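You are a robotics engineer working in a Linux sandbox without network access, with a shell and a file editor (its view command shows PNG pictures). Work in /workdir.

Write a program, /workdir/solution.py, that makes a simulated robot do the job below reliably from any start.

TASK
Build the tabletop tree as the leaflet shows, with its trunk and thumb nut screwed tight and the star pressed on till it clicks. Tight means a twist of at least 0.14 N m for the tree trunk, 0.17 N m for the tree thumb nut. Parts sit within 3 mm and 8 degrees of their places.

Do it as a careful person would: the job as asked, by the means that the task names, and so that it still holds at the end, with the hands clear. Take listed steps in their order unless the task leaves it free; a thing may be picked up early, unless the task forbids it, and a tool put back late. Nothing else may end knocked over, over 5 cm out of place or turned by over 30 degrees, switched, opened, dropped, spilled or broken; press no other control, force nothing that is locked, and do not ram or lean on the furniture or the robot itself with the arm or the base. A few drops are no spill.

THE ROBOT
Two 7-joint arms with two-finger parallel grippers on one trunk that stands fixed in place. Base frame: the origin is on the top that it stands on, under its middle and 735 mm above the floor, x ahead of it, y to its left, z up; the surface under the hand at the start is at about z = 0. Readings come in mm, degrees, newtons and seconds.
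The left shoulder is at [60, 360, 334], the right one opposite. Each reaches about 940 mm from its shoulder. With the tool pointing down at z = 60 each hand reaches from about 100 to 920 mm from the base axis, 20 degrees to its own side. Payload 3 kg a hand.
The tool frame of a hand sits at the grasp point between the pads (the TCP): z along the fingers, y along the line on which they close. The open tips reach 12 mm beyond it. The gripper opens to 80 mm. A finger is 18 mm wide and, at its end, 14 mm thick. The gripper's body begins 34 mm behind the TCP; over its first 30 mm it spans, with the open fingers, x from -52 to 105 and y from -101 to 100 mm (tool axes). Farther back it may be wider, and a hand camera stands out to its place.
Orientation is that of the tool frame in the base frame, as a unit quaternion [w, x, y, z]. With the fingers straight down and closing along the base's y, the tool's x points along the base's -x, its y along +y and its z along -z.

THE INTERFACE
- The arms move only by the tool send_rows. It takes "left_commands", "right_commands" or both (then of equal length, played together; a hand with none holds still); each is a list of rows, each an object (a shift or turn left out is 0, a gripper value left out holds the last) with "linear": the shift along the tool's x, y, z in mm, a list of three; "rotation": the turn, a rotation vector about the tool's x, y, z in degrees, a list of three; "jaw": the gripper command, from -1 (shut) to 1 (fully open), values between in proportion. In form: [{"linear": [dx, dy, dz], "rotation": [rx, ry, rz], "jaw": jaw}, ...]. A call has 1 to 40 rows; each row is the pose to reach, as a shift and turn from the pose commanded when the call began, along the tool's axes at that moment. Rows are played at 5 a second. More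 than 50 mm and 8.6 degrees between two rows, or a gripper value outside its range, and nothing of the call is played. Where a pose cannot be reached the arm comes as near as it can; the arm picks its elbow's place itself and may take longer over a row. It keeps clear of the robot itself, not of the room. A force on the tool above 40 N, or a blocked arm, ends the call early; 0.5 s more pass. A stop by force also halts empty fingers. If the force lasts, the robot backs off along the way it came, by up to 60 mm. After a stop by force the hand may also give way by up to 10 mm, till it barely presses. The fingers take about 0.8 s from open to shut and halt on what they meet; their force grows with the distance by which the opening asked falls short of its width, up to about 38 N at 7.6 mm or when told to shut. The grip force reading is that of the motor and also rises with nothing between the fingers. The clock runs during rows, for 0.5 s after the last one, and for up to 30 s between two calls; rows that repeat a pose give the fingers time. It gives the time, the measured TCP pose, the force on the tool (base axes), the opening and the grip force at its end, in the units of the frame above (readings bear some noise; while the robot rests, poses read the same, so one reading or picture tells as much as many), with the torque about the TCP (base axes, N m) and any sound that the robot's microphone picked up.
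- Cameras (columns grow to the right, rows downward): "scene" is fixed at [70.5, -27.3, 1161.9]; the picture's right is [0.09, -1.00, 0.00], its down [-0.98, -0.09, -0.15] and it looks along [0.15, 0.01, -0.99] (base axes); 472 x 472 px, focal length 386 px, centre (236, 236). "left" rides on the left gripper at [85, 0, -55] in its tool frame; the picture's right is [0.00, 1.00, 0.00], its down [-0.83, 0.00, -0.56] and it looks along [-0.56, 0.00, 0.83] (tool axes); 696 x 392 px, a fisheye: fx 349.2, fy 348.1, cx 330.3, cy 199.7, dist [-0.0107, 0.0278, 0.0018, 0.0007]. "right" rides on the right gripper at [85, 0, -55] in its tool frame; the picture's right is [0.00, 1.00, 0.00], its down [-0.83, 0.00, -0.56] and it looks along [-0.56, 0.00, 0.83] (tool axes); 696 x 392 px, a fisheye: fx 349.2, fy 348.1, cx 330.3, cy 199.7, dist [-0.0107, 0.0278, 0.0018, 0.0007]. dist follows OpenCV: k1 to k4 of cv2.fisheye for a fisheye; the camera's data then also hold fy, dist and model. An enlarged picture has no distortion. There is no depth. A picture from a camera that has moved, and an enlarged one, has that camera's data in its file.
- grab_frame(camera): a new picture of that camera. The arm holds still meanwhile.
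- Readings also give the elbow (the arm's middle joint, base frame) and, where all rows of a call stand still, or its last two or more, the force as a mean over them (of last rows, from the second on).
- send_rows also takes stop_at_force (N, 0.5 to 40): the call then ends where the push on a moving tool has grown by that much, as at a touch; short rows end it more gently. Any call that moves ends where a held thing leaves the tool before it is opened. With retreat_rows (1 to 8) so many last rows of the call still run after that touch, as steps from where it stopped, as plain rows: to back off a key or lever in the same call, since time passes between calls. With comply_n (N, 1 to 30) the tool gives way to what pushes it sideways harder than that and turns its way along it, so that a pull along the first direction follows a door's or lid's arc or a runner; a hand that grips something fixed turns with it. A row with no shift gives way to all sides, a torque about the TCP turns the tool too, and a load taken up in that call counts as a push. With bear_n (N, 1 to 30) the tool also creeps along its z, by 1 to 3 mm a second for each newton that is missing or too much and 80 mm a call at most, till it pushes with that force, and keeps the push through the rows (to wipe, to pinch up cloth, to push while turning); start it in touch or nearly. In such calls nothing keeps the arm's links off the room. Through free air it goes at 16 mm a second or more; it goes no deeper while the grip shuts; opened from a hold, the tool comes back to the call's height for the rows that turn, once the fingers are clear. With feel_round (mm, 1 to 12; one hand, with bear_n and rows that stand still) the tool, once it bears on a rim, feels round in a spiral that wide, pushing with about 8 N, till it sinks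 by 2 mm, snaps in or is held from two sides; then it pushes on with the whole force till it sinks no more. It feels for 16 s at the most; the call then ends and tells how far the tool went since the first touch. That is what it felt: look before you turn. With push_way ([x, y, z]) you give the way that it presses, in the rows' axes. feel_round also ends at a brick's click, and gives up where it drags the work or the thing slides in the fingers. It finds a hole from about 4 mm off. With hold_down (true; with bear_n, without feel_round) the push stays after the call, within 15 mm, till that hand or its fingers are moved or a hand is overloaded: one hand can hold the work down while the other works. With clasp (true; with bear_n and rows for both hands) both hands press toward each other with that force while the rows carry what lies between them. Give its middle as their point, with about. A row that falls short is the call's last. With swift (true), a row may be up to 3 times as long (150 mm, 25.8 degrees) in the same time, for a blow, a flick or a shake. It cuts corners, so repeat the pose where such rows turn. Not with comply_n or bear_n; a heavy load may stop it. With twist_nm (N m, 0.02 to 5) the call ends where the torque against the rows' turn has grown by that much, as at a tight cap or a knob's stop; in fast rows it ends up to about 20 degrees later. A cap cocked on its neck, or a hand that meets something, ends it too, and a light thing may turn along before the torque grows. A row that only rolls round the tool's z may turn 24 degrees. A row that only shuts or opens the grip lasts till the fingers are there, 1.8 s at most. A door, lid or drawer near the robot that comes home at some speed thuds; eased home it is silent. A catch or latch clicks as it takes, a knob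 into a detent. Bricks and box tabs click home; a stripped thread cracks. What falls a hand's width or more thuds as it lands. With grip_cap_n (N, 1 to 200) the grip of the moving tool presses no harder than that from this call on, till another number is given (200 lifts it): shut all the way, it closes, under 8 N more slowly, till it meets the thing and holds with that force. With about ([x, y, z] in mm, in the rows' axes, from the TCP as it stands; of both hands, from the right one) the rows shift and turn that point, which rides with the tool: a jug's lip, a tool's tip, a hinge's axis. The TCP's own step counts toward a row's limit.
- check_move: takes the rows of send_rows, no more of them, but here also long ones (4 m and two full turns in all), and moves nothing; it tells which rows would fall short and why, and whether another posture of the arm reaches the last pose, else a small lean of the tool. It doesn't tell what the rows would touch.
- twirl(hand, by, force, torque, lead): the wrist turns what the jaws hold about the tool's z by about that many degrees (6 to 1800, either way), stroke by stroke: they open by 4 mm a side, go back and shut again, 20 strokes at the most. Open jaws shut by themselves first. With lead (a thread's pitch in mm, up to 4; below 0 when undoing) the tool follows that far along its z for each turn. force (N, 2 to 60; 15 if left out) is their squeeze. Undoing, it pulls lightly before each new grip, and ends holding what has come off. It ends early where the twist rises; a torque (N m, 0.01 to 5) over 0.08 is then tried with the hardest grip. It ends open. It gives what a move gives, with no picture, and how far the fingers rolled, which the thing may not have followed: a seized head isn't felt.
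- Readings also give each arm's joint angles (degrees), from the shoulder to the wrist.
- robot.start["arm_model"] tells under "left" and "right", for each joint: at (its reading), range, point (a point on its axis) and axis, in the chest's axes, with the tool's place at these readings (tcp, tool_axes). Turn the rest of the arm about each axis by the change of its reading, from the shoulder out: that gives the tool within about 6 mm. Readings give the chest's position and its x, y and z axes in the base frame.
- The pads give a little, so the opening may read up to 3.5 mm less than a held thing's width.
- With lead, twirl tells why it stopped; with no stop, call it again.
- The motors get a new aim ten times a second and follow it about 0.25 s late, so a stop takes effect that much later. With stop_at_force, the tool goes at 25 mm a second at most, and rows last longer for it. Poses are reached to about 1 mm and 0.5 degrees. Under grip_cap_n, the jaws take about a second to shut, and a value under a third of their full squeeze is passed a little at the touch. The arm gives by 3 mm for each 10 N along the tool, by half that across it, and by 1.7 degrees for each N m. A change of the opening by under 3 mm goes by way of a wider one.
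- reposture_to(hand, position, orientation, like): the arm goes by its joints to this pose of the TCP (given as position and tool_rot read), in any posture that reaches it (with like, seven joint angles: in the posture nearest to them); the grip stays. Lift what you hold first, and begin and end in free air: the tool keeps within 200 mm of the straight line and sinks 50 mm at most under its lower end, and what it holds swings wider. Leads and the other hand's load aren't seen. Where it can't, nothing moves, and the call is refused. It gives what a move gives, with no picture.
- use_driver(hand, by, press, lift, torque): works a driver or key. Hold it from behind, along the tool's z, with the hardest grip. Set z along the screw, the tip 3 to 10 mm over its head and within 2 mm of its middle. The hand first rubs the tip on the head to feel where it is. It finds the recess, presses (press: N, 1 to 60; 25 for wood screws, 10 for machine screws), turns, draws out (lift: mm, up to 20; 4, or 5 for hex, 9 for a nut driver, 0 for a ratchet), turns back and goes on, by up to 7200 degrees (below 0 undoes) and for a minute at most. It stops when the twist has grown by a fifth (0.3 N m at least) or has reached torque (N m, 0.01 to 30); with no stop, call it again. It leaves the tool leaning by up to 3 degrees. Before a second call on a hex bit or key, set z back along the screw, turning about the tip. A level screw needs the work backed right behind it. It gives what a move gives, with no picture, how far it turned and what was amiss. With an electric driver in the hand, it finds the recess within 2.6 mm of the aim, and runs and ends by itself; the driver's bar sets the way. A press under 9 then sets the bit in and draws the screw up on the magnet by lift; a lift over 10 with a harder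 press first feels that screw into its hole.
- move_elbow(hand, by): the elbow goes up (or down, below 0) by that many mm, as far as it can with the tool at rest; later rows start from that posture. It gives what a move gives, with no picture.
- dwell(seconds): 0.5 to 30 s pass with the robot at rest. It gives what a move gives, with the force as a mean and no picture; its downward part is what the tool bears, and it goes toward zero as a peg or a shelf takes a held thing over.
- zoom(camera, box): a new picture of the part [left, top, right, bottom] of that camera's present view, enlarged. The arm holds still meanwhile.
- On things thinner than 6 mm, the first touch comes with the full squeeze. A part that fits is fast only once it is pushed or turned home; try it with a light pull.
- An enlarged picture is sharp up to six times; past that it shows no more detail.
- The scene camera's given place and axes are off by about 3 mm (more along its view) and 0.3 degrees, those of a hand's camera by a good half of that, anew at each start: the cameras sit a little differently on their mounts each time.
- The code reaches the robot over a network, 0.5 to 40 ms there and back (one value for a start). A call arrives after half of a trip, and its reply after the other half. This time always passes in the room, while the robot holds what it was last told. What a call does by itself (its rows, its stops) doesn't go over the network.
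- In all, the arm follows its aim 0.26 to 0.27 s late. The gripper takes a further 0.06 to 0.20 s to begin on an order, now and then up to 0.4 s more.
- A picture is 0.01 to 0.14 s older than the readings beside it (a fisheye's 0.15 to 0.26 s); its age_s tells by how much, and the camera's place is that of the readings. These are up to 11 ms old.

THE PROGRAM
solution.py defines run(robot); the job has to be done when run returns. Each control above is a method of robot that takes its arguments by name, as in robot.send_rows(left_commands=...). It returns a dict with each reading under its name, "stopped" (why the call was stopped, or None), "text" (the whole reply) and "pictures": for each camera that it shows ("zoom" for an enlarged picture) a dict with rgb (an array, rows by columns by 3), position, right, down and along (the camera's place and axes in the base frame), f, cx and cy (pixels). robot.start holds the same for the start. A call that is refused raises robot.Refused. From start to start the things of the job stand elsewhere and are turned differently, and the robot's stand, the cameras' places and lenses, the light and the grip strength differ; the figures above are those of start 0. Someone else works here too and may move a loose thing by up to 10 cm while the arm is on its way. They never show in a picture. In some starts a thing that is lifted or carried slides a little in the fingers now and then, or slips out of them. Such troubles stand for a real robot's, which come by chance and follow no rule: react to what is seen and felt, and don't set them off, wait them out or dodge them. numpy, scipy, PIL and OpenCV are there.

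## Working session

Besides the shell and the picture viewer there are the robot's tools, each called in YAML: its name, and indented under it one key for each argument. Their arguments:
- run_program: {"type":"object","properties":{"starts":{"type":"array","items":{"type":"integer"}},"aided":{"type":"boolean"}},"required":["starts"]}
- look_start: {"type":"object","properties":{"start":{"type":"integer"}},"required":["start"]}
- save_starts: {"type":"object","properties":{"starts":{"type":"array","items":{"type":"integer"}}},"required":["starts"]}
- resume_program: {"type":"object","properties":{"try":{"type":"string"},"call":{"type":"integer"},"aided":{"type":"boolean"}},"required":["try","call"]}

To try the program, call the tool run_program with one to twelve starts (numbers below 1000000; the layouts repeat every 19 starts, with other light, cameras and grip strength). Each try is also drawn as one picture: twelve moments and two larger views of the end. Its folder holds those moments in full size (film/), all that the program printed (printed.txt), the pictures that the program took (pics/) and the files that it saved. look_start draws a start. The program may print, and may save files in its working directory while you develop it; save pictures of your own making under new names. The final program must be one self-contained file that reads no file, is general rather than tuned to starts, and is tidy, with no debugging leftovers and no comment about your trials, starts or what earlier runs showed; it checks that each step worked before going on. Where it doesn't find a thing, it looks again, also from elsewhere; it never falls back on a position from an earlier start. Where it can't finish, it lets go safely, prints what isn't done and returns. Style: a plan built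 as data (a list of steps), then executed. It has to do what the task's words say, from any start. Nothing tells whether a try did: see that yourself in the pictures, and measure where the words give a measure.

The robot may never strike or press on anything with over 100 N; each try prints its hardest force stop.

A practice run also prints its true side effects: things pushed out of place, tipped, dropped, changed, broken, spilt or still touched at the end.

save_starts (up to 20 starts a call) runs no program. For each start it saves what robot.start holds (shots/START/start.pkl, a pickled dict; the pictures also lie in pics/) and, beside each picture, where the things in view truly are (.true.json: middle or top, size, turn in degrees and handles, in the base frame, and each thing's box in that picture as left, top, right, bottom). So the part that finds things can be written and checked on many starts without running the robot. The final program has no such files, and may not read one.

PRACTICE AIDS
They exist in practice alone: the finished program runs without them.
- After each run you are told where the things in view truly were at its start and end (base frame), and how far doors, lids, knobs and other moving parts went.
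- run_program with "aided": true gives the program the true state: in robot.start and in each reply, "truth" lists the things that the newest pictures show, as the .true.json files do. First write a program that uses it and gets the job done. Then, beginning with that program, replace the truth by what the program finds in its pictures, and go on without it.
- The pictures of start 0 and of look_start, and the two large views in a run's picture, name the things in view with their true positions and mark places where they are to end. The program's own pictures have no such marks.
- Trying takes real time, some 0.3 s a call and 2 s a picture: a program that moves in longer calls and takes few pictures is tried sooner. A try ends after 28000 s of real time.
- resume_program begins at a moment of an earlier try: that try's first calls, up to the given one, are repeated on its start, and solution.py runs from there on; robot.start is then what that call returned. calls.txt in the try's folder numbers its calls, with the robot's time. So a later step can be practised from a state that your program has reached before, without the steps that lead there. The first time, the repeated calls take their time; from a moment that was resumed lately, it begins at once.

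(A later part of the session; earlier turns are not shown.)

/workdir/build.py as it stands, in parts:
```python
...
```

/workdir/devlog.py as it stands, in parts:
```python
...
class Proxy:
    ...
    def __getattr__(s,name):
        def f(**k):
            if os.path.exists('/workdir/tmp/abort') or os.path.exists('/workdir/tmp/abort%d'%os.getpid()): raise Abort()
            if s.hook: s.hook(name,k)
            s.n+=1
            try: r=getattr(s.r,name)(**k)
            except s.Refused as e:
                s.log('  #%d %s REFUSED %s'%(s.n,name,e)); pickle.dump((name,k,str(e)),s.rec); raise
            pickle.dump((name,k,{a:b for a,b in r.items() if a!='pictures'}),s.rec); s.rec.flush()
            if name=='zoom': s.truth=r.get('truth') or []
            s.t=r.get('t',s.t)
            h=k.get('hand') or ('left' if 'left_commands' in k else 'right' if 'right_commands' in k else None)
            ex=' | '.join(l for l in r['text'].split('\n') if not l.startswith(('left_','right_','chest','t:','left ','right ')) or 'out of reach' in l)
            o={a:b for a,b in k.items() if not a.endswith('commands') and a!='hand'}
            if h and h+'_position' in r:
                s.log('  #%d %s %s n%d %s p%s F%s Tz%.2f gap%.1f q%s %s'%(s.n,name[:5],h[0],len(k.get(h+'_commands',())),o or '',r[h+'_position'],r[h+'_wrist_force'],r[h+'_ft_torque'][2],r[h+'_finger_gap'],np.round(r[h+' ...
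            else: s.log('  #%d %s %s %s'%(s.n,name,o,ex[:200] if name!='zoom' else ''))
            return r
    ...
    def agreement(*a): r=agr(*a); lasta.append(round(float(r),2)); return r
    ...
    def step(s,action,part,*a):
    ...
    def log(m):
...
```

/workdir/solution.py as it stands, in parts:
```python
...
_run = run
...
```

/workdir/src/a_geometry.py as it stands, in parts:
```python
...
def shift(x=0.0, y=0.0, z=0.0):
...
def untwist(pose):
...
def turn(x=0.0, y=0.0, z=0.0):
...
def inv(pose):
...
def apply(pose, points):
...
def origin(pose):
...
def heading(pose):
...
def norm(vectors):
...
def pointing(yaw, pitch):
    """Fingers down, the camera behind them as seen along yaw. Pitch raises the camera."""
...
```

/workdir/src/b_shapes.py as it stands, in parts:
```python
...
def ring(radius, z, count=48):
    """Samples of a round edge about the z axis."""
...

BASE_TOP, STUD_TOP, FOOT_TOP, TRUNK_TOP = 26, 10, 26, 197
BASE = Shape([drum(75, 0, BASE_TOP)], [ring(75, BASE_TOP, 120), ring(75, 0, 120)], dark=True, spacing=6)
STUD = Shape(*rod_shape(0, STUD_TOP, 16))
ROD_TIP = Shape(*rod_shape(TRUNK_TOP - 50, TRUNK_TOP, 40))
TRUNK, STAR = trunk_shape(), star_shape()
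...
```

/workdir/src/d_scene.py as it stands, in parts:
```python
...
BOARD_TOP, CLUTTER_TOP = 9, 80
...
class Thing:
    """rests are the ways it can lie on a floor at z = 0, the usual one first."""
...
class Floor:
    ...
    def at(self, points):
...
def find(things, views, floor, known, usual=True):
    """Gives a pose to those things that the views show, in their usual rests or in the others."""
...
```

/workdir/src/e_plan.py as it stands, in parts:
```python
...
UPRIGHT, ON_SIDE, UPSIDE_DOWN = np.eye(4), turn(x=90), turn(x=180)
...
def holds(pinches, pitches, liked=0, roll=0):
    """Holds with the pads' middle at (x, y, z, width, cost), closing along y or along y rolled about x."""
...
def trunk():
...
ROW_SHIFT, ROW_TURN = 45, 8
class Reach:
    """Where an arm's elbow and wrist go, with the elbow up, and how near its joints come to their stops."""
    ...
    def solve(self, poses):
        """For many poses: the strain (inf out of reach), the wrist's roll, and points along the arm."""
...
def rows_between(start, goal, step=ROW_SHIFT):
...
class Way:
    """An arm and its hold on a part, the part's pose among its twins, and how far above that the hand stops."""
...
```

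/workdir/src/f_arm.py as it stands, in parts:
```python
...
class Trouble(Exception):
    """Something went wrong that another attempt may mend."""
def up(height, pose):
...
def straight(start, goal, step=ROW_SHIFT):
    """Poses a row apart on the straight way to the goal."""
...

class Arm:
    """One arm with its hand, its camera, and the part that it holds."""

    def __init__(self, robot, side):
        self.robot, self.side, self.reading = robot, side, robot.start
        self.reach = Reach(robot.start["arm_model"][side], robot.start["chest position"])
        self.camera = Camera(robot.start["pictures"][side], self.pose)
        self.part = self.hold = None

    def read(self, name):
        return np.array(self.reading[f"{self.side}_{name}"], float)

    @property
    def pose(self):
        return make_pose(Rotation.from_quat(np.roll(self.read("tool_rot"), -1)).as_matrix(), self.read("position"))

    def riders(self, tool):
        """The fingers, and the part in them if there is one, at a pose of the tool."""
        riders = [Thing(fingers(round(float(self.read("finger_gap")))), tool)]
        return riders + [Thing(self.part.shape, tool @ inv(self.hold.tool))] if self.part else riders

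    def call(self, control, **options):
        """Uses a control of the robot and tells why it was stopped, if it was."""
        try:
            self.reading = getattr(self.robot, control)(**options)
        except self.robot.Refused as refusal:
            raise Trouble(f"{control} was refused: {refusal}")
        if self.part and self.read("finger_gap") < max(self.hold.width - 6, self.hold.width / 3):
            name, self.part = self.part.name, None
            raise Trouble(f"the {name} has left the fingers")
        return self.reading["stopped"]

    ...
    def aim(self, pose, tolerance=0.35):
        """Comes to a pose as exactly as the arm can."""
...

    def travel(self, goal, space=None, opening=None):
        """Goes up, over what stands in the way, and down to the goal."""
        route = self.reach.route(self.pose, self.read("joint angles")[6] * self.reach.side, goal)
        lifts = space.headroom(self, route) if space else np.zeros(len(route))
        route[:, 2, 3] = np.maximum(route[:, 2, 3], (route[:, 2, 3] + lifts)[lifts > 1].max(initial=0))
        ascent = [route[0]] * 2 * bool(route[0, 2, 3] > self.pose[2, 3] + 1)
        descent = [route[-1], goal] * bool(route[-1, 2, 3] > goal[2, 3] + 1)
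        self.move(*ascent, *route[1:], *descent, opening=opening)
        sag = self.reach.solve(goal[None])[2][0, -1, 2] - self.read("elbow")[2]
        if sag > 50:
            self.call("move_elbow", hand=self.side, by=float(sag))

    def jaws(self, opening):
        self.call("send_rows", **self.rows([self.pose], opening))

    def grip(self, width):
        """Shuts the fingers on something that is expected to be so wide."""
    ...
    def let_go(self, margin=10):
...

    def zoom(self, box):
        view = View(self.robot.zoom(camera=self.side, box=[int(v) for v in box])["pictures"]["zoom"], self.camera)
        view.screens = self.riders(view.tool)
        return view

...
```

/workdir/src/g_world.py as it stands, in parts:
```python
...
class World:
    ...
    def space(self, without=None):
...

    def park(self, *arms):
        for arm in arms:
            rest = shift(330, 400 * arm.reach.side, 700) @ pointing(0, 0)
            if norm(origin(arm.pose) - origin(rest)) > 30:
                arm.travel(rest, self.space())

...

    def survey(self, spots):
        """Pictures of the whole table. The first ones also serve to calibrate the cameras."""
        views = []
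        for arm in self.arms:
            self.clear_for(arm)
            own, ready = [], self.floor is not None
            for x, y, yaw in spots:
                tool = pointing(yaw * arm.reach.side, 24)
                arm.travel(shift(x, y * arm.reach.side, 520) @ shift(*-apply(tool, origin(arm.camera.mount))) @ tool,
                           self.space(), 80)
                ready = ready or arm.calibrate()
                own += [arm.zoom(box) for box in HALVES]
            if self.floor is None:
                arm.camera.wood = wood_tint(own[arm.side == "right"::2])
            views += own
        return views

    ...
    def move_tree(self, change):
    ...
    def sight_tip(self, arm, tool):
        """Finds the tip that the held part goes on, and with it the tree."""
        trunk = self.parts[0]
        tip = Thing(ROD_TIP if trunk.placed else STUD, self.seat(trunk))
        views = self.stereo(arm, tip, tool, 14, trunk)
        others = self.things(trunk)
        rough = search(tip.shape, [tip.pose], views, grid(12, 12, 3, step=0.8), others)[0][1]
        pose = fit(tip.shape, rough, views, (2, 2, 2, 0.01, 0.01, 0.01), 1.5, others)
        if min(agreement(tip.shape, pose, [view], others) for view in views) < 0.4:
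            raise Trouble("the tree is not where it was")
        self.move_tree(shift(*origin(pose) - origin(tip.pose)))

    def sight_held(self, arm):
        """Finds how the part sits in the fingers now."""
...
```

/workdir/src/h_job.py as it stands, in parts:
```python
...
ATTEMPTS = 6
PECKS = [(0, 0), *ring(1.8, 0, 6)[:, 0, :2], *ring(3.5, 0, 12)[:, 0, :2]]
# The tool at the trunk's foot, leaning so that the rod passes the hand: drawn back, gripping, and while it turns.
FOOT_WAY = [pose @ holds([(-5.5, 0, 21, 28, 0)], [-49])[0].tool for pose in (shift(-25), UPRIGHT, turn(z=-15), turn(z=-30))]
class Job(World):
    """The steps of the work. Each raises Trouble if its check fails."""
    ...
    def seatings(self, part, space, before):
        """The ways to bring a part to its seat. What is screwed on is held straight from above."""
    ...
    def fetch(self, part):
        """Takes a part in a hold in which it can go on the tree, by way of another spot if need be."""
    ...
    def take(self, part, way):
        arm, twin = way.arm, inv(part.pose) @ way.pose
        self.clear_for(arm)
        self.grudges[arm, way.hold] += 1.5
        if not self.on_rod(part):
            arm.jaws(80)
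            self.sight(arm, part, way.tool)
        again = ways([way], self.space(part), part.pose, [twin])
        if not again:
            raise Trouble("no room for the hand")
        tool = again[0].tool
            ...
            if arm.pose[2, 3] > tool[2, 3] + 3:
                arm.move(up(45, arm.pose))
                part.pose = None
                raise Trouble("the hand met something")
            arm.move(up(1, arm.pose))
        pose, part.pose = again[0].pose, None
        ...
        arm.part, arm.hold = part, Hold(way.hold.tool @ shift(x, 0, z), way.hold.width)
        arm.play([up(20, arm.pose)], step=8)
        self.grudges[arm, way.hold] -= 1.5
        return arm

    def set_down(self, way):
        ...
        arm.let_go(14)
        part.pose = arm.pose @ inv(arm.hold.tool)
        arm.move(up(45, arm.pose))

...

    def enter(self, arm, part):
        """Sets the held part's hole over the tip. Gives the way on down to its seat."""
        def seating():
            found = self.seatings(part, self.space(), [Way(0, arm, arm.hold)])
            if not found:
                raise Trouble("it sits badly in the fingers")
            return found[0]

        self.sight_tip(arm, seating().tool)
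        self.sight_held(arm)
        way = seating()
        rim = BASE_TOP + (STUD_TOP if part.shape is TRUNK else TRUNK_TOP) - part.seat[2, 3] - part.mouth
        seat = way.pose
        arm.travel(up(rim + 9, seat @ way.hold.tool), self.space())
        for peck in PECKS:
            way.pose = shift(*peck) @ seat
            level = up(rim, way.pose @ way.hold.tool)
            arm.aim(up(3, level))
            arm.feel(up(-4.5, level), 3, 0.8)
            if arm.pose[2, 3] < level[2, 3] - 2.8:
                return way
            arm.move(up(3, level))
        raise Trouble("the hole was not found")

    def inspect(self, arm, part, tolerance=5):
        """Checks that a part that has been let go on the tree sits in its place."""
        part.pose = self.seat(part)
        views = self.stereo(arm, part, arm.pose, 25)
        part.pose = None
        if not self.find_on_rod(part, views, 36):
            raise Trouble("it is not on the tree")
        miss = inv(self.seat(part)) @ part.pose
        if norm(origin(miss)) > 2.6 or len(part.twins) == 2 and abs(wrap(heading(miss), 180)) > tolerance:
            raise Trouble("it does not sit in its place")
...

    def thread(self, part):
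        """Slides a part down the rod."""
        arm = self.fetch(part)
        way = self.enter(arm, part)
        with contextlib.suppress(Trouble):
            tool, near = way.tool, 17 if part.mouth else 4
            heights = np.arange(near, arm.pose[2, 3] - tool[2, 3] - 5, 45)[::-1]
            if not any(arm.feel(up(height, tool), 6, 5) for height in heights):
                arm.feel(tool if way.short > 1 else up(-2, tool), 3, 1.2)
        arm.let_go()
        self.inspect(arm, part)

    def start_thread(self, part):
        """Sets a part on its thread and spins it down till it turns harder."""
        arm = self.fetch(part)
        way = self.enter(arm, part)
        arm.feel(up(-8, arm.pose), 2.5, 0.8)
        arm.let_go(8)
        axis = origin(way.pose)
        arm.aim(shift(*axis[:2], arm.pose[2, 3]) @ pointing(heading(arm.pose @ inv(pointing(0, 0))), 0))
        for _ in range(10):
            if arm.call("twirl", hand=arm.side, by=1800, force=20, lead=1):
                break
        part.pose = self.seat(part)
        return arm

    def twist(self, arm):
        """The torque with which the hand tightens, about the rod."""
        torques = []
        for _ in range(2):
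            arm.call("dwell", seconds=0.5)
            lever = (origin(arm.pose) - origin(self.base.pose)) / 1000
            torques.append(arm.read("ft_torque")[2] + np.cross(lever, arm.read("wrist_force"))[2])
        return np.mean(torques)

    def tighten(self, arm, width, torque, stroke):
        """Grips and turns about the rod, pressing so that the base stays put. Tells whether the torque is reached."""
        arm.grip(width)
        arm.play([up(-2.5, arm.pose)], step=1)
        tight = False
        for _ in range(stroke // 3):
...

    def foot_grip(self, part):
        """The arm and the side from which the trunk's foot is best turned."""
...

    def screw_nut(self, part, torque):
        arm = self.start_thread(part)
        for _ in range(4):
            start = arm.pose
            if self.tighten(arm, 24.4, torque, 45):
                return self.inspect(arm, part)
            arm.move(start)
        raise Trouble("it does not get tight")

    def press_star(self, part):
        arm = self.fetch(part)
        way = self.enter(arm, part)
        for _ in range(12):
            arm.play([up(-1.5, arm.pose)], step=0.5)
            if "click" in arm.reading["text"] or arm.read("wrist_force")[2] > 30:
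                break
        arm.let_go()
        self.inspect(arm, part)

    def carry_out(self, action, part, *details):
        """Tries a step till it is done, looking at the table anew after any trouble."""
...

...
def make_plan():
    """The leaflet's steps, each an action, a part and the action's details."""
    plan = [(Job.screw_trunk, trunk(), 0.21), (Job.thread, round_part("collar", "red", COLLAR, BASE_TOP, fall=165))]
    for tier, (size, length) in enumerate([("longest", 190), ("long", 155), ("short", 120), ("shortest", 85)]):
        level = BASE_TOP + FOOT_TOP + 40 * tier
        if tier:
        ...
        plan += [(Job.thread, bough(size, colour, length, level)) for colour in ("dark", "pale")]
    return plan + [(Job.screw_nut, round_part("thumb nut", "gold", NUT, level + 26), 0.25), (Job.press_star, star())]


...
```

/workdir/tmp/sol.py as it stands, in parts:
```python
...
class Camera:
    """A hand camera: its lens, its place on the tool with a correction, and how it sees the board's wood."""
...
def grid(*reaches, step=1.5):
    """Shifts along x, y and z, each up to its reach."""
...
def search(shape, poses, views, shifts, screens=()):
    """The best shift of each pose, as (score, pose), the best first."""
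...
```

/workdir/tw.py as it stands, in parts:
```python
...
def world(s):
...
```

```bash
cd /workdir; python3 - <<'E'
import re
def sub(f,a,b,n=1):
    s=open(f).read(); assert s.count(a)>=1,(f,a); open(f,'w').write(s.replace(a,b) if n==0 else s.replace(a,b,n))
def between(f,a,b,new):
    s=open(f).read(); i=s.index(a); j=s.index(b,i) if b else len(s); open(f,'w').write(s[:i]+new+s[j:])
open('tmp/ed.py','w').write('''
def sub(f,a,b):
    f='/workdir/src/'+[x for x in __import__('os').listdir('/workdir/src') if x.startswith(f) and x.endswith('.py')][0]
    s=open(f).read(); assert s.count(a)==1,(f,a,s.count(a)); open(f,'w').write(s.replace(a,b))
def between(f,a,b,new):
    f='/workdir/src/'+[x for x in __import__('os').listdir('/workdir/src') if x.startswith(f) and x.endswith('.py')][0]
    s=open(f).read(); i=s.index(a); j=s.index(b,i) if b else len(s); open(f,'w').write(s[:i]+new+s[j:])
''')
E
cp -r src tmp/src_016; cat > tmp/e1.py <<'E'
exec(open('/workdir/tmp/ed.py').read())
between('f','class Arm:','    def read(','''class Arm:
    """One arm with its hand, its camera, and the part that it holds."""

    def __init__(self, robot, side):
        self.robot, self.side, self.reading = robot, side, robot.start
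        self.reach = Reach(robot.start["arm_model"][side], robot.start["chest position"])
        self.camera = Camera(robot.start["pictures"][side], self.pose)
        self.aim, self.doubt = self.pose, 1.0  # the commanded pose, as far as it is known
        self.part = self.hold = None
        self.still = False

''')
between('f','    def call(','    def travel(','''    def follow(self, expected):
        """Keeps track of the commanded pose, which each move misses a little."""
        self.doubt += 0.02 + rows_between(self.aim, expected, 150) ** 2 / 4
        miss = untwist(inv(expected) @ self.pose)
        pressing = norm(self.read("wrist_force")) > 2.5
        gain = 1 if norm(miss[:3]) > 2.5 + 9 * pressing else 0 if pressing else self.doubt / (self.doubt + 0.25)
        self.aim, self.doubt = expected @ twist(gain * miss), min(self.doubt, 0.25 * gain or 1)

    def call(self, control, expected=None, **options):
        """Uses a control of the robot and tells why it was stopped, if it was."""
        try:
            self.reading = getattr(self.robot, control)(**options)
        except self.robot.Refused as refusal:
            raise Trouble(f"{control} was refused: {refusal}")
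        self.still = control == "dwell"
        if expected is not None and not self.reading["stopped"]:
            self.follow(expected)
        elif not self.still:
            self.aim, self.doubt = self.pose, 0.25
        if self.part and self.read("finger_gap") < max(self.hold.width - 6, self.hold.width / 3):
            name, self.part = self.part.name, None
            raise Trouble(f"the {name} has left the fingers")
        return self.reading["stopped"]

    def rows(self, poses, opening=None):
        jaw = {} if opening is None else {"jaw": float(np.clip(opening / 40 - 1, -1, 1))}
        steps = (untwist(inv(self.aim) @ pose).tolist() for pose in poses)
        return {f"{self.side}_commands": [{"linear": step[:3], "rotation": step[3:], **jaw} for step in steps]}

    def play(self, poses, opening=None, step=ROW_SHIFT, **options):
        """Moves through poses on straight lines, and tells whether something stopped it."""
        poses = [pose for ends in zip([self.aim, *poses], poses) for pose in straight(*ends, step)]
        while True:
            far = [i for i, pose in enumerate(poses) if norm(untwist(inv(self.aim) @ pose)[3:]) > 150]
            count = min(40, len(poses), *far)
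            if self.call("send_rows", poses[count - 1], **self.rows(poses[:count], opening), **options):
                return True
            if rows_between(self.pose, poses[count - 1], 12) > 1:
                raise Trouble(f"the {self.side} hand fell short")
            if count == len(poses):
                return False
            poses = straight(self.aim, poses[count], step) + poses[count + 1:]

    def move(self, *poses, opening=None):
        """Moves through free air and comes to rest."""
        if self.play([*poses, poses[-1]], opening):
            raise Trouble(f"the {self.side} arm was stopped: {self.reading['stopped']}")

    def feel(self, goal, force, step):
        """Moves in short rows till the goal or a touch, and tells whether there was one."""
        return self.play([goal], step=step, stop_at_force=force)

    def roll(self, by, step, **options):
        """Turns about the tool's own axis, clockwise as seen from above, and tells whether something stopped it."""
        poses = [self.aim @ turn(z=angle) for angle in np.linspace(0, by, int(abs(by) / step) + 2)[1:]]
        return self.call("send_rows", poses[-1], **self.rows(poses), **options)

    @property
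    def wrist(self):
        """How far the wrist can still roll, backward and forward."""
        return (self.reach.rolls[::-1] - self.read("joint angles")[6] * self.reach.side) * (1, -1) - 12

    def unwind(self, pose):
        """Goes by the joints to a high pose, with the elbow straight up."""
        self.call("reposture_to", hand=self.side, position=origin(pose).tolist(), like=[0, -35, 0, 95, 0, 120, 0],
                  orientation=np.roll(Rotation.from_matrix(pose[:3, :3]).as_quat(), 1).tolist())

''')
sub('f','route = self.reach.route(self.pose,','route = self.reach.route(self.aim,')
sub('f','route[0, 2, 3] > self.pose[2, 3] + 1','route[0, 2, 3] > self.aim[2, 3] + 1')
sub('f','self.call("send_rows", **self.rows([self.pose], opening))','self.call("send_rows", self.aim, **self.rows([self.aim], opening))')
sub('f','''    def zoom(self, box):
''','''    def zoom(self, box):
        if not self.still:
            self.call("dwell", seconds=0.5)
''')
between('g','    def park(','    def survey(','''    def park(self, arm):
        rest = shift(330, 400 * arm.reach.side, 700) @ pointing(0, 0)
        if rows_between(arm.pose, rest) > 1:
            if arm.pose[2, 3] < 400:
                arm.move(up(60, arm.aim))
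                arm.travel(up(max(0, 400 - arm.aim[2, 3]), arm.aim))
            arm.unwind(rest)

    def clear_for(self, arm):
        """Parks the other arm, and this one too if its elbow has wandered to a side."""
        for other in sorted(self.arms, key=lambda other: other is arm):
            if other is not arm or abs(arm.read("joint angles")[2]) > 40:
                self.park(other)

''')
sub('g','''        tip = Thing(ROD_TIP if trunk.placed else STUD, self.seat(trunk))
''','''        self.move_tree(shift(z=self.floor.at(self.base.middle) % CLUTTER_TOP - self.base.pose[2, 3]))
        tip = Thing(ROD_TIP if trunk.placed else STUD, self.seat(trunk))
''')
sub('g','grid(12, 12, 3, step=0.8)','grid(12, 12, 1, step=0.8)')
sub('g','(2, 2, 2, 0.01, 0.01, 0.01)','(2, 2, 1, 0.01, 0.01, 0.01)')
sub('g','''        if min(agreement(tip.shape, pose, [view], others) for view in views) < 0.4:''','''        if agreement(tip.shape, pose, views, others) < 0.38:''')
sub('b','BASE_TOP, STUD_TOP, FOOT_TOP, TRUNK_TOP = 26, 10, 26, 197','BASE_TOP, STUD_TOP, FOOT_TOP, TRUNK_TOP = 26, 10, 26, 197')
sub('h','level = BASE_TOP + FOOT_TOP + 40 * tier','level = BASE_TOP + 28 + 40 * tier')
sub('h','PECKS = [(0, 0), *ring(1.8, 0, 6)[:, 0, :2], *ring(3.5, 0, 12)[:, 0, :2]]','''# Where a hole is tried for, after the first and after further looks.
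PECKS = [[(0, 0), (0, 0), *ring(1.5, 0, 5)[:, 0, :2]], [(0, 0), *ring(2, 0, 6)[:, 0, :2], *ring(3.6, 0, 10)[:, 0, :2]]]''')
sub('h','''                arm.move(up(45, arm.pose))
                part.pose = None
                raise Trouble("the hand met something")
            arm.move(up(1, arm.pose))''','''                arm.move(up(45, arm.aim))
                part.pose = None
                raise Trouble("the hand met something")
            arm.move(up(1, arm.aim))''')
sub('h','arm.play([up(20, arm.pose)], step=8)','arm.play([up(20, arm.aim)], step=8)')
sub('h','''        part.pose = arm.pose @ inv(arm.hold.tool)
        arm.move(up(45, arm.pose))''','''        part.pose = arm.pose @ inv(arm.hold.tool)
        arm.move(up(45, arm.aim))''')
between('h','    def enter(','    def inspect(','''    def enter(self, arm, part):
        """Sets the held part's hole over the tip. Gives the way on down to its seat."""
        def seating():
            found = self.seatings(part, self.space(), [Way(0, arm, arm.hold)])
            if not found:
                raise Trouble("it sits badly in the fingers")
            return found[0]

        rim = BASE_TOP + (STUD_TOP if part.shape is TRUNK else TRUNK_TOP) - part.seat[2, 3] - part.mouth
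        for pecks in PECKS:
            self.sight_tip(arm, seating().tool)
            self.sight_held(arm)
            way = seating()
            seat = way.pose
            arm.travel(up(rim + 9, seat @ way.hold.tool), self.space())
            for peck in pecks:
                way.pose = shift(*peck) @ seat
                level = up(rim, way.pose @ way.hold.tool)
                arm.move(up(2.5, level))
                arm.feel(up(-5, level), 3.5, 0.8)
                if arm.pose[2, 3] < level[2, 3] - 3.3:
                    return way
            arm.move(up(30, level))
        raise Trouble("the hole was not found")

    def lower(self, arm, tool, force, step):
        """Lowers a part along the rod, going on after it catches for a moment. Tells whether it got down."""
        for _ in range(6):
            if arm.aim[2, 3] < tool[2, 3] + 1.5 or not arm.feel(tool, force, step):
                return True
        return False

''')
between('h','    def thread(','    def foot_grip(','''    def thread(self, part):
        """Slides a part down the rod."""
        arm = self.fetch(part)
        way = self.enter(arm, part)
        with contextlib.suppress(Trouble):
            if self.lower(arm, up(17 if part.mouth else 4, way.tool), 8, 5):
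                self.lower(arm, up(-(way.short < 1), way.tool), 4, 1.2)
        arm.let_go()
        self.inspect(arm, part)

    def start_thread(self, part):
        """Sets a part on its thread, and leaves the open hand upright round it."""
        arm = self.fetch(part)
        way = self.enter(arm, part)
        for _ in range(2):
            arm.feel(up(-3, way.tool), 4, 1)
        arm.let_go(8)
        part.pose = self.seat(part)
        arm.move(shift(*origin(way.pose)[:2], arm.aim[2, 3] + 1.5) @ pointing(heading(arm.aim @ UPSIDE_DOWN) + 180, 0))
        return arm

    def spin(self, arm, width):
        """Turns a part down its thread, stroke by stroke, till it turns harder. The push keeps the base still."""
        for _ in range(25):
            arm.roll(-arm.wrist[0], 23)
            arm.grip(width)
            start = arm.wrist[1]
            harder = arm.roll(start, 8.2, bear_n=5, twist_nm=0.07)
            arm.let_go(8)
            if harder and start - arm.wrist[1] < 40:
                return

    def twist(self, arm):
        """The torque with which the hand tightens, about the rod."""
        torques = []
        for _ in range(4):
            arm.call("dwell", seconds=0.5)
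            lever = (origin(arm.pose) - origin(self.base.pose)) / 1000
            torques.append(arm.read("ft_torque")[2] + np.cross(lever, arm.read("wrist_force"))[2])
        return np.mean(torques)

    def tighten(self, arm, width, torque, stroke):
        """Grips and turns slowly about the rod, pressing on the base. Tells whether the torque is reached."""
        arm.grip(width)
        axis = shift(*apply(arm.aim, self.rod_in(arm))[:2])
        turns = [axis @ turn(z=-angle) @ inv(axis) @ arm.aim for angle in np.arange(0, stroke, 1.5)]
        down = (-arm.aim[2, :3]).tolist()
        arm.play(turns[:1] * 4 + turns, bear_n=8, push_way=down, twist_nm=torque + 0.04)
        tight = False
        for _ in range(4):
            tight = self.twist(arm) > torque
            if tight:
                break
            arm.play([axis @ turn(z=-1) @ inv(axis) @ arm.aim] * 3, bear_n=8, push_way=down)
        arm.let_go(14)
        return tight

    def rod_in(self, arm):
        """The point of the rod's axis between the pads, in the tool's frame."""
        return apply(inv(arm.pose), (*origin(self.base.pose)[:2], arm.pose[2, 3])) * (1, 0, 1)

    def screw_trunk(self, part, torque):
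        """Spins the trunk on by its rod, then tightens it by its foot, which gives the fingers more purchase."""
        if part.pose is None or norm((part.middle - self.base.middle)[:2]) > 10:
            self.spin(self.start_thread(part), 6)
        for _ in range(5):
            arm, frame = self.foot_grip(part)
            self.clear_for(arm)
            arm.travel(up(60, frame @ FOOT_WAY[0]), self.space(), 50)
            if arm.feel(frame @ FOOT_WAY[0], 4, 4) or arm.feel(frame @ FOOT_WAY[1], 3, 2):
                arm.move(up(10, frame @ FOOT_WAY[0]))
                raise Trouble("the hand met something")
            arm.move(frame @ FOOT_WAY[1])
            tight = self.tighten(arm, 28, torque, 30)
            arm.move(up(3, arm.pose @ inv(FOOT_WAY[1]) @ FOOT_WAY[0]))
            if tight:
                part.placed = True
                return
        raise Trouble("it does not get tight")

''')
between('h','    def screw_nut(','    def press_star(','''    def screw_nut(self, part, torque):
        arm = self.start_thread(part)
        for _ in range(4):
            self.spin(arm, 24.4)
            if self.tighten(arm, 24.4, torque, 45):
                return self.inspect(arm, part)
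        raise Trouble("it does not get tight")

''')
between('h','    def press_star(','    def carry_out(','''    def press_star(self, part):
        arm = self.fetch(part)
        self.enter(arm, part)
        for _ in range(16):
            arm.play([up(-1.5, arm.aim)], step=0.5)
            if "click" in arm.reading["text"] or arm.read("wrist_force")[2] > 30:
                break
        arm.let_go()
        self.inspect(arm, part)

''')
sub('h','(Job.screw_trunk, trunk(), 0.21)','(Job.screw_trunk, trunk(), 0.2)')
sub('h','level + 26), 0.25)','level + 26), 0.23)')
E
python3 tmp/e1.py; python3 - <<'E'
exec(open('/workdir/tw.py').read())
for y in (0,30,-100): print(heading(pointing(y,3)@UPSIDE_DOWN)+180, (pointing(y,0)@turn(z=10))[:2,0], pointing(y-10,0)[:2,0])
J=world(0)
for a in J.arms: print(a.reach.rolls,a.read('joint angles')[6],a.wrist)
E
cat > tmp/x2.py <<'E'
if abs(P.start['left_position'][0]-612.9)>0.2: _run(P)
else:
    import re,pickle
    L,R=Arm(P,'left'),Arm(P,'right'); out=[]
    def first(arm,pre,poses):
        try: t=P.r.check_move(**arm.rows(pre+poses))['text']
        except P.Refused as e: return None,str(e)
        m=re.search(r'fall short: row ([0-9, ]+)',t)
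        bad=[int(v) for v in re.findall(r'\d+',m.group(1))] if m else []
        return [b-1-len(pre) for b in bad],t
    def tool(b,r,z,ln,sp): return shift(60,-360,z)@turn(z=b)@shift(r)@pointing(0,ln)@turn(z=-sp)
    rs=np.arange(270,110,-5)
    def scan(arm,tag,b,z,ln,sp):
        T=[tool(b,r,z,ln,sp) for r in rs]
        if not np.isfinite(arm.reach.solve(T[3][None])[0][0]): return
        route=arm.reach.route(arm.aim,arm.read('joint angles')[6]*arm.reach.side,up(100,T[0]))
        pre=list(route[np.linspace(0,len(route)-1,5).astype(int)[1:]])
        bad,t=first(arm,pre,T); out.append((tag,arm.side,b,z,ln,sp,bad,t))
        log('%s %s b%d z%d ln%d sp%d -> %s %s'%(tag,arm.side[0],b,z,ln,sp,'?' if bad is None else min([rs[max(i,0)]+5 for i in bad[:1]]+[999]) if bad else 115,t[t.find('('):][:90]))
    R.unwind(shift(330,-400,700)@pointing(0,0)); log('elbow %s %s'%(R.read('elbow'),R.read('joint angles')))
    L.travel(shift(400,-100,250)@pointing(-60,0))
    for b in (-25,0,40,80):
        for ln in (0,15,30,45):
            for sp in (0,-45,-90,-135,180,135,90,45): scan(L,'park',b,24,ln,sp)
    for ln in (0,15):
        for sp in (0,-45,-90,-135,180): scan(L,'park',0,50,ln,sp)
    L.unwind(shift(330,400,700)@pointing(0,0)); log('elbow %s %s'%(L.read('elbow'),L.read('joint angles')))
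    R.travel(shift(400,-360,250)@pointing(0,0))
    for b in (-25,0,40,80):
        for ln in (15,30,45,60):
            for sp in (0,30,60,90,-30,-60,-90,180): scan(R,'own',b,24,ln,sp)
    pickle.dump(out,open('scan.pkl','wb'))
E
rm -f tmp/abort tmp/live/*; python3 build.py script=tmp/x2.py
```

```text
360.0 [-0.98  0.17] [-0.98  0.17]
30.0 [-0.94 -0.34] [-0.94 -0.34]
260.0 [0.34 0.94] [0.34 0.94]
[-209.  119.] 14.5 [ 92.5 211.5]
[-119.  209.] 7.9 [204.9  99.1]
1654 lines
```

```bash
cd /workdir; cat > tmp/e2.py <<'E'
exec(open('/workdir/tmp/ed.py').read())
sub('f','''        poses = [self.aim @ turn(z=angle) for angle in np.linspace(0, by, int(abs(by) / step) + 2)[1:]]
        return self.call("send_rows", poses[-1], **self.rows(poses), **options)''','''        rows = [{"rotation": [0, 0, angle]} for angle in np.linspace(0, by, int(abs(by) / step) + 2)[1:].tolist()]
        return self.call("send_rows", self.aim @ turn(z=by), **{f"{self.side}_commands": rows}, **options)''')
between('h','    def start_thread(','    def twist(','''    def start_thread(self, part):
        """Sets a part on its thread and leaves it there. Gives the arm, and the lowest that its hand may go."""
        arm = self.fetch(part)
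        way = self.enter(arm, part)
        for _ in range(2):
            arm.feel(up(-3, way.tool), 4, 1)
        arm.let_go(8)
        part.pose = self.seat(part)
        self.move_tree(shift(*(origin(arm.aim @ inv(arm.hold.tool)) - origin(part.pose))[:2] / 2))
        return arm, way.tool[2, 3] + 1.5

    def spin(self, arm, width, lowest):
        """Turns a part down its thread, stroke by stroke, till it turns harder. The push keeps the base still."""
        height, seated = arm.pose[2, 3] + 1.5, False
        for _ in range(25):
            yaw = heading(arm.aim @ inv(pointing(0, 0)))
            arm.move(shift(*origin(self.base.pose)[:2], max(height, lowest)) @ pointing(yaw, 0))
            arm.roll(-arm.wrist[0], 23)
            if seated:
                return
            arm.grip(width)
            room = arm.wrist[1]
            seated = arm.roll(room, 8.2, bear_n=5, twist_nm=0.07) and room - arm.wrist[1] < 40
            height -= (room - arm.wrist[1]) / 360
            arm.let_go(8)

''')
between('h','    def tighten(','    def screw_trunk(','''    def tighten(self, arm, width, torque, stroke):
        """Grips and turns slowly about the rod, pressing on the base. Tells whether the torque is reached."""
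        def turn_on(angles, **options):
            axis = shift(*apply(arm.aim, rod))
            return arm.play([axis @ turn(z=-angle) @ inv(axis) @ arm.aim for angle in angles], bear_n=8, hold_down=True,
                            push_way=(-arm.aim[2, :3]).tolist(), **options)

        arm.grip(width)
        rod = apply(inv(arm.pose), (*origin(self.base.pose)[:2], arm.pose[2, 3])) * (1, 0, 1)
        tight = False
        if turn_on(np.arange(-6, stroke, 1.5).clip(0), twist_nm=torque + 0.04):
            for _ in range(5):
                turn_on([0, 0.5, 1, 1])
                tight = self.twist(arm) > torque
                if tight:
                    break
        arm.let_go(14)
        return tight

''')
sub('h','''            self.spin(self.start_thread(part), 6)''','''            arm, lowest = self.start_thread(part)
            self.spin(arm, 6, lowest)''')
sub('h','''        arm = self.start_thread(part)
        for _ in range(4):
            self.spin(arm, 24.4)''','''        arm, lowest = self.start_thread(part)
        for _ in range(4):
            self.spin(arm, 24.4, lowest)''')
E
python3 tmp/e2.py; python3 - <<'E'
s=open('/workdir/devlog.py').read()
s=s.replace("""o={a:b for a,b in k.items() if not a.endswith('commands') and a!='hand'}""","""o=' '.join('%s=%s'%(a[:5],b) for a,b in k.items() if not a.endswith('commands') and a not in('hand','push_way','position','orientation','like','hold_down'))
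            if name in('dwell',): s.log('  #%d dwell'%s.n); return r
            ex=ex.replace('the force on the tool changed by as much as was asked','FORCE').replace("; the commanded pose now lies on the row's line, as far along as the tool got",'').replace('stopped in row','ST')""")
open('/workdir/devlog.py','w').write(s)
E
python3 build.py script=tmp/x2.py; python3 -m pyflakes solution.py 2>&1 | head
```

```text
1658 lines
python3.13: No module named pyflakes
```

run_program:
  starts: [0,2,7,13,11]
  aided: true

```text
start 0: the program ran to its end; ended at 21 s after 184 calls; force stops 0; side effects: none; picture: runs/017_start0/film.png
truly, at the start (base frame, mm): tree collar middle [557.0, 133.0, 19.0], turned -65.0 degrees; longest dark bough middle [372.0, 149.0, 22.0], turned 86.0 degrees; longest pale bough middle [428.0, -481.0, 22.0], turned -122.0 degrees; wooden bead middle [128.0, 81.0, 7.0], turned -86.0 degrees; long dark bough middle [290.0, 105.0, 22.0], turned -90.0 degrees; long pale bough middle [290.0, -425.0, 22.0], turned -90.0 degrees; wooden bead middle [228.0, 166.0, 16.0], turned -114.0 degrees; short dark bough middle [248.0, -77.0, 22.0], turned 85.0 degrees; short pale bough middle [396.0, -320.0, 22.0], turned -54.0 degrees; wooden bead middle [189.0, -135.0, 16.0], turned 143.0 degrees; shortest dark bough middle [434.0, 9.0, 22.0], turned -179.0 degrees; shortest pale bough middle [216.0, -429.0, 22.0], turned 77.0 degrees; tree trunk middle [490.0, -290.0, 108.0], turned -90.0 degrees; tree thumb nut middle [188.0, 79.0, 14.0], turned 27.0 degrees; tree star middle [220.0, -340.0, 45.0], turned -90.0 degrees; leaflet middle [634.0, -160.0, 142.0], turned -90.0 degrees
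truly, at the end (base frame, mm): tree collar middle [557.0, 133.0, 19.0], turned -65.0 degrees; longest dark bough middle [372.0, 149.0, 22.0], turned 86.0 degrees; longest pale bough middle [428.0, -481.0, 22.0], turned -122.0 degrees; wooden bead middle [128.0, 81.0, 7.0], turned -86.0 degrees; long dark bough middle [290.0, 105.0, 22.0], turned -90.0 degrees; long pale bough middle [290.0, -425.0, 22.0], turned -90.0 degrees; wooden bead middle [228.0, 166.0, 16.0], turned -114.0 degrees; short dark bough middle [248.0, -77.0, 22.0], turned 85.0 degrees; short pale bough middle [396.0, -320.0, 22.0], turned -54.0 degrees; wooden bead middle [189.0, -135.0, 16.0], turned 143.0 degrees; shortest dark bough middle [434.0, 9.0, 22.0], turned -179.0 degrees; shortest pale bough middle [216.0, -429.0, 22.0], turned 77.0 degrees; tree trunk middle [490.0, -290.0, 108.0], turned -90.0 degrees; tree thumb nut middle [188.0, 79.0, 14.0], turned 27.0 degrees; tree star middle [220.0, -340.0, 45.0], turned -90.0 degrees; round log base middle [370.0, -160.0, 27.0], turned -90.0 degrees

start 2: the program ran to its end; ended at 274 s after 126 calls; force stops 0; side effects: tree collar is still touched; picture: runs/017_start2/film.png
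truly, at the start (base frame, mm): tree collar middle [540.0, 170.0, 19.0], turned -90.0 degrees; longest dark bough middle [400.0, 305.0, 22.0], turned -90.0 degrees; longest pale bough middle [473.0, -290.0, 22.0], turned -81.0 degrees; wooden bead middle [237.0, -33.0, 16.0], turned 39.0 degrees; long dark bough middle [610.0, 335.0, 22.0], turned -142.0 degrees; long pale bough middle [293.0, -261.0, 22.0], turned -167.0 degrees; wooden bead middle [130.0, 106.0, 7.0], turned -79.0 degrees; short dark bough middle [482.0, 404.0, 22.0], turned 100.0 degrees; short pale bough middle [400.0, -225.0, 22.0], turned -90.0 degrees; wooden bead middle [240.0, 147.0, 16.0], turned -95.0 degrees; shortest dark bough middle [292.0, 392.0, 22.0], turned 20.0 degrees; shortest pale bough middle [584.0, -296.0, 22.0], turned 8.0 degrees; tree trunk middle [540.0, -90.0, 108.0], turned -90.0 degrees; tree thumb nut middle [285.0, 195.0, 14.0], turned 150.0 degrees; tree star middle [270.0, -140.0, 45.0], turned -90.0 degrees; leaflet middle [684.0, 40.0, 142.0], turned -90.0 degrees
truly, at the end (base frame, mm): tree collar middle [420.0, 40.0, 136.0], turned -59.0 degrees; longest dark bough middle [400.0, 305.0, 22.0], turned -90.0 degrees; longest pale bough middle [473.0, -290.0, 22.0], turned -81.0 degrees; wooden bead middle [237.0, -33.0, 16.0], turned 39.0 degrees; long dark bough middle [610.0, 335.0, 22.0], turned -142.0 degrees; long pale bough middle [293.0, -261.0, 22.0], turned -167.0 degrees; wooden bead middle [130.0, 106.0, 7.0], turned -79.0 degrees; short dark bough middle [482.0, 404.0, 22.0], turned 100.0 degrees; short pale bough middle [400.0, -225.0, 22.0], turned -90.0 degrees; wooden bead middle [240.0, 147.0, 16.0], turned -95.0 degrees; shortest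 dark bough middle [292.0, 392.0, 22.0], turned 20.0 degrees; shortest pale bough middle [584.0, -296.0, 22.0], turned 8.0 degrees; tree trunk middle [421.0, 40.0, 134.0], turned -96.0 degrees; tree thumb nut middle [285.0, 195.0, 14.0], turned 150.0 degrees; tree star middle [270.0, -140.0, 45.0], turned -90.0 degrees; round log base middle [421.0, 40.0, 27.0], turned -103.0 degrees
ne 1, in <module>
  File "solution.py", line 1647, in run
    if not job.carry_out(*step):
           ~~~~~~~~~~~~~^^^^^^^
  File "/workdir/devlog.py", line 53, in g
    try: r=f(s,*a,**k)
           ~^^^^^^^^^^
  File "solution.py", line 1617, in carry_out
    action(self, part, *details)
    ~~~~~~^^^^^^^^^^^^^^^^^^^^^^
  File "solution.py", line 1496, in thread
    self.lower(arm, up(-(way.short < 1), way.tool), 4, 1.2)
                       ^^^^^^^^^^^^^^^^
TypeError: The numpy boolean negative, the `-` operator, is not supported, use the `~` operator or the logical_not function instead.

start 7: the program ran to its end; ended at 1013 s after 453 calls; force stops 0; side effects: none; picture: runs/017_start7/film.png
truly, at the start (base frame, mm): tree collar middle [381.0, 28.0, 19.0], turned 173.0 degrees; longest dark bough middle [577.0, 172.0, 22.0], turned 161.0 degrees; longest pale bough middle [584.0, -443.0, 22.0], turned 92.0 degrees; wooden bead middle [307.0, -77.0, 16.0], turned 40.0 degrees; long dark bough middle [406.0, 242.0, 22.0], turned 52.0 degrees; long pale bough middle [273.0, -400.0, 22.0], turned 176.0 degrees; wooden bead middle [233.0, 133.0, 16.0], turned -123.0 degrees; short dark bough middle [241.0, 71.0, 22.0], turned 179.0 degrees; short pale bough middle [400.0, -375.0, 22.0], turned -90.0 degrees; wooden bead middle [283.0, -174.0, 16.0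], turned 120.0 degrees; shortest dark bough middle [391.0, 124.0, 22.0], turned -58.0 degrees; shortest pale bough middle [516.0, -437.0, 22.0], turned 26.0 degrees; tree trunk middle [540.0, -240.0, 108.0], turned -90.0 degrees; tree thumb nut middle [235.0, -338.0, 14.0], turned -98.0 degrees; tree star middle [270.0, -290.0, 45.0], turned -90.0 degrees; leaflet middle [684.0, -110.0, 142.0], turned -90.0 degrees
truly, at the end (base frame, mm): tree collar middle [381.0, 28.0, 19.0], turned 173.0 degrees; longest dark bough middle [577.0, 172.0, 22.0], turned 161.0 degrees; longest pale bough middle [584.0, -443.0, 22.0], turned 92.0 degrees; wooden bead middle [307.0, -77.0, 16.0], turned 40.0 degrees; long dark bough middle [406.0, 242.0, 22.0], turned 52.0 degrees; long pale bough middle [273.0, -400.0, 22.0], turned 176.0 degrees; wooden bead middle [233.0, 133.0, 16.0], turned -123.0 degrees; short dark bough middle [241.0, 71.0, 22.0], turned 179.0 degrees; short pale bough middle [400.0, -375.0, 22.0], turned -90.0 degrees; wooden bead middle [507.0, 70.0, 16.0], turned 62.0 degrees; shortest dark bough middle [391.0, 124.0, 22.0], turned -58.0 degrees; shortest pale bough middle [516.0, -437.0, 22.0], turned 26.0 degrees; tree trunk middle [415.0, -114.0, 134.0], turned 98.0 degrees; tree thumb nut middle [235.0, -338.0, 14.0], turned -98.0 degrees; tree star middle [270.0, -290.0, 45.0], turned -90.0 degrees
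trunk: the fingers shut to 0.0 mm, not on 6 mm
trunk: not found
trunk: not found
trunk: not found
trunk: not found
trunk: not found
Not done: trunk, collar, longest dark bough, longest pale bough, bead, long dark bough, long pale bough, bead, short dark bough, short pale bough, bead, shortest dark bough, shortest pale bough, thumb nut, star

start 13: the program ran to its end; ended at 262 s after 132 calls; force stops 0; side effects: tree collar is still touched; picture: runs/017_start13/film.png
truly, at the start (base frame, mm): tree collar middle [540.0, 70.0, 19.0], turned -90.0 degrees; longest dark bough middle [363.0, 276.0, 22.0], turned 179.0 degrees; longest pale bough middle [451.0, -357.0, 22.0], turned -112.0 degrees; wooden bead middle [345.0, 55.0, 16.0], turned -109.0 degrees; long dark bough middle [276.0, 153.0, 22.0], turned 90.0 degrees; long pale bough middle [548.0, -300.0, 22.0], turned -95.0 degrees; wooden bead middle [436.0, 86.0, 16.0], turned 54.0 degrees; short dark bough middle [539.0, 241.0, 22.0], turned 155.0 degrees; short pale bough middle [305.0, -389.0, 22.0], turned -146.0 degrees; wooden bead middle [163.0, -214.0, 7.0], turned 146.0 degrees; shortest dark bough middle [266.0, -70.0, 22.0], turned -34.0 degrees; shortest pale bough middle [370.0, -195.0, 22.0], turned 138.0 degrees; tree trunk middle [540.0, -190.0, 108.0], turned -90.0 degrees; tree thumb nut middle [214.0, 68.0, 14.0], turned 37.0 degrees; tree star middle [270.0, -240.0, 45.0], turned -90.0 degrees; leaflet middle [684.0, -60.0, 142.0], turned -90.0 degrees
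truly, at the end (base frame, mm): tree collar middle [424.0, -60.0, 138.0], turned -100.0 degrees; longest dark bough middle [363.0, 276.0, 22.0], turned 179.0 degrees; longest pale bough middle [451.0, -357.0, 22.0], turned -112.0 degrees; wooden bead middle [345.0, 55.0, 16.0], turned -109.0 degrees; long dark bough middle [276.0, 153.0, 22.0], turned 90.0 degrees; long pale bough middle [548.0, -300.0, 22.0], turned -95.0 degrees; wooden bead middle [436.0, 86.0, 16.0], turned 54.0 degrees; short dark bough middle [539.0, 241.0, 22.0], turned 155.0 degrees; short pale bough middle [305.0, -389.0, 22.0], turned -146.0 degrees; wooden bead middle [163.0, -214.0, 7.0], turned 146.0 degrees; shortest dark bough middle [266.0, -70.0, 22.0], turned -34.0 degrees; shortest pale bough middle [370.0, -195.0, 22.0], turned 138.0 degrees; tree trunk middle [422.0, -60.0, 134.0], turned -88.0 degrees; tree thumb nut middle [214.0, 68.0, 14.0], turned 37.0 degrees; tree star middle [270.0, -240.0, 45.0], turned -90.0 degrees; round log base middle [422.0, -60.0, 27.0], turned -92.0 degrees
ne 1, in <module>
  File "solution.py", line 1647, in run
    if not job.carry_out(*step):
           ~~~~~~~~~~~~~^^^^^^^
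  File "/workdir/devlog.py", line 53, in g
    try: r=f(s,*a,**k)
           ~^^^^^^^^^^
  File "solution.py", line 1617, in carry_out
    action(self, part, *details)
    ~~~~~~^^^^^^^^^^^^^^^^^^^^^^
  File "solution.py", line 1496, in thread
    self.lower(arm, up(-(way.short < 1), way.tool), 4, 1.2)
                       ^^^^^^^^^^^^^^^^
TypeError: The numpy boolean negative, the `-` operator, is not supported, use the `~` operator or the logical_not function instead.

start 11: the program ran to its end; ended at 656 s after 380 calls; force stops 0; side effects: none; picture: runs/017_start11/film.png
truly, at the start (base frame, mm): tree collar middle [282.0, 117.0, 19.0], turned 134.0 degrees; longest dark bough middle [563.0, 240.0, 22.0], turned 37.0 degrees; longest pale bough middle [443.0, -423.0, 22.0], turned -98.0 degrees; wooden bead middle [227.0, -36.0, 16.0], turned 2.0 degrees; long dark bough middle [278.0, 271.0, 22.0], turned 28.0 degrees; long pale bough middle [229.0, -71.0, 22.0], turned 0.0 degrees; wooden bead middle [538.0, -123.0, 16.0], turned -143.0 degrees; short dark bough middle [428.0, 182.0, 22.0], turned 90.0 degrees; short pale bough middle [321.0, -372.0, 22.0], turned 100.0 degrees; wooden bead middle [311.0, 196.0, 16.0], turned -72.0 degrees; shortest dark bough middle [460.0, 205.0, 22.0], turned -90.0 degrees; shortest pale bough middle [541.0, -306.0, 22.0], turned -166.0 degrees; tree trunk middle [540.0, -190.0, 108.0], turned -90.0 degrees; tree thumb nut middle [383.0, -383.0, 14.0], turned 164.0 degrees; tree star middle [270.0, -240.0, 45.0], turned -90.0 degrees; leaflet middle [684.0, -60.0, 142.0], turned -90.0 degrees
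truly, at the end (base frame, mm): tree collar middle [282.0, 117.0, 19.0], turned 134.0 degrees; longest dark bough middle [563.0, 240.0, 22.0], turned 37.0 degrees; longest pale bough middle [443.0, -423.0, 22.0], turned -98.0 degrees; wooden bead middle [227.0, -36.0, 16.0], turned 2.0 degrees; long dark bough middle [278.0, 271.0, 22.0], turned 27.0 degrees; long pale bough middle [229.0, -71.0, 22.0], turned 0.0 degrees; wooden bead middle [538.0, -123.0, 16.0], turned -143.0 degrees; short dark bough middle [428.0, 182.0, 22.0], turned 90.0 degrees; short pale bough middle [321.0, -372.0, 22.0], turned 100.0 degrees; wooden bead middle [311.0, 196.0, 16.0], turned -72.0 degrees; shortest dark bough middle [460.0, 205.0, 22.0], turned -90.0 degrees; shortest pale bough middle [541.0, -306.0, 22.0], turned -166.0 degrees; tree trunk middle [427.0, -74.0, 136.0], turned 171.0 degrees; tree thumb nut middle [383.0, -383.0, 14.0], turned 164.0 degrees; tree star middle [270.0, -240.0, 45.0], turned -90.0 degrees
trunk: the fingers shut to 0.0 mm, not on 6 mm
trunk: the trunk is not where it was
trunk: not found
trunk: not found
trunk: not found
trunk: not found
Not done: trunk, collar, longest dark bough, longest pale bough, bead, long dark bough, long pale bough, bead, short dark bough, short pale bough, bead, shortest dark bough, shortest pale bough, thumb nut, star
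```

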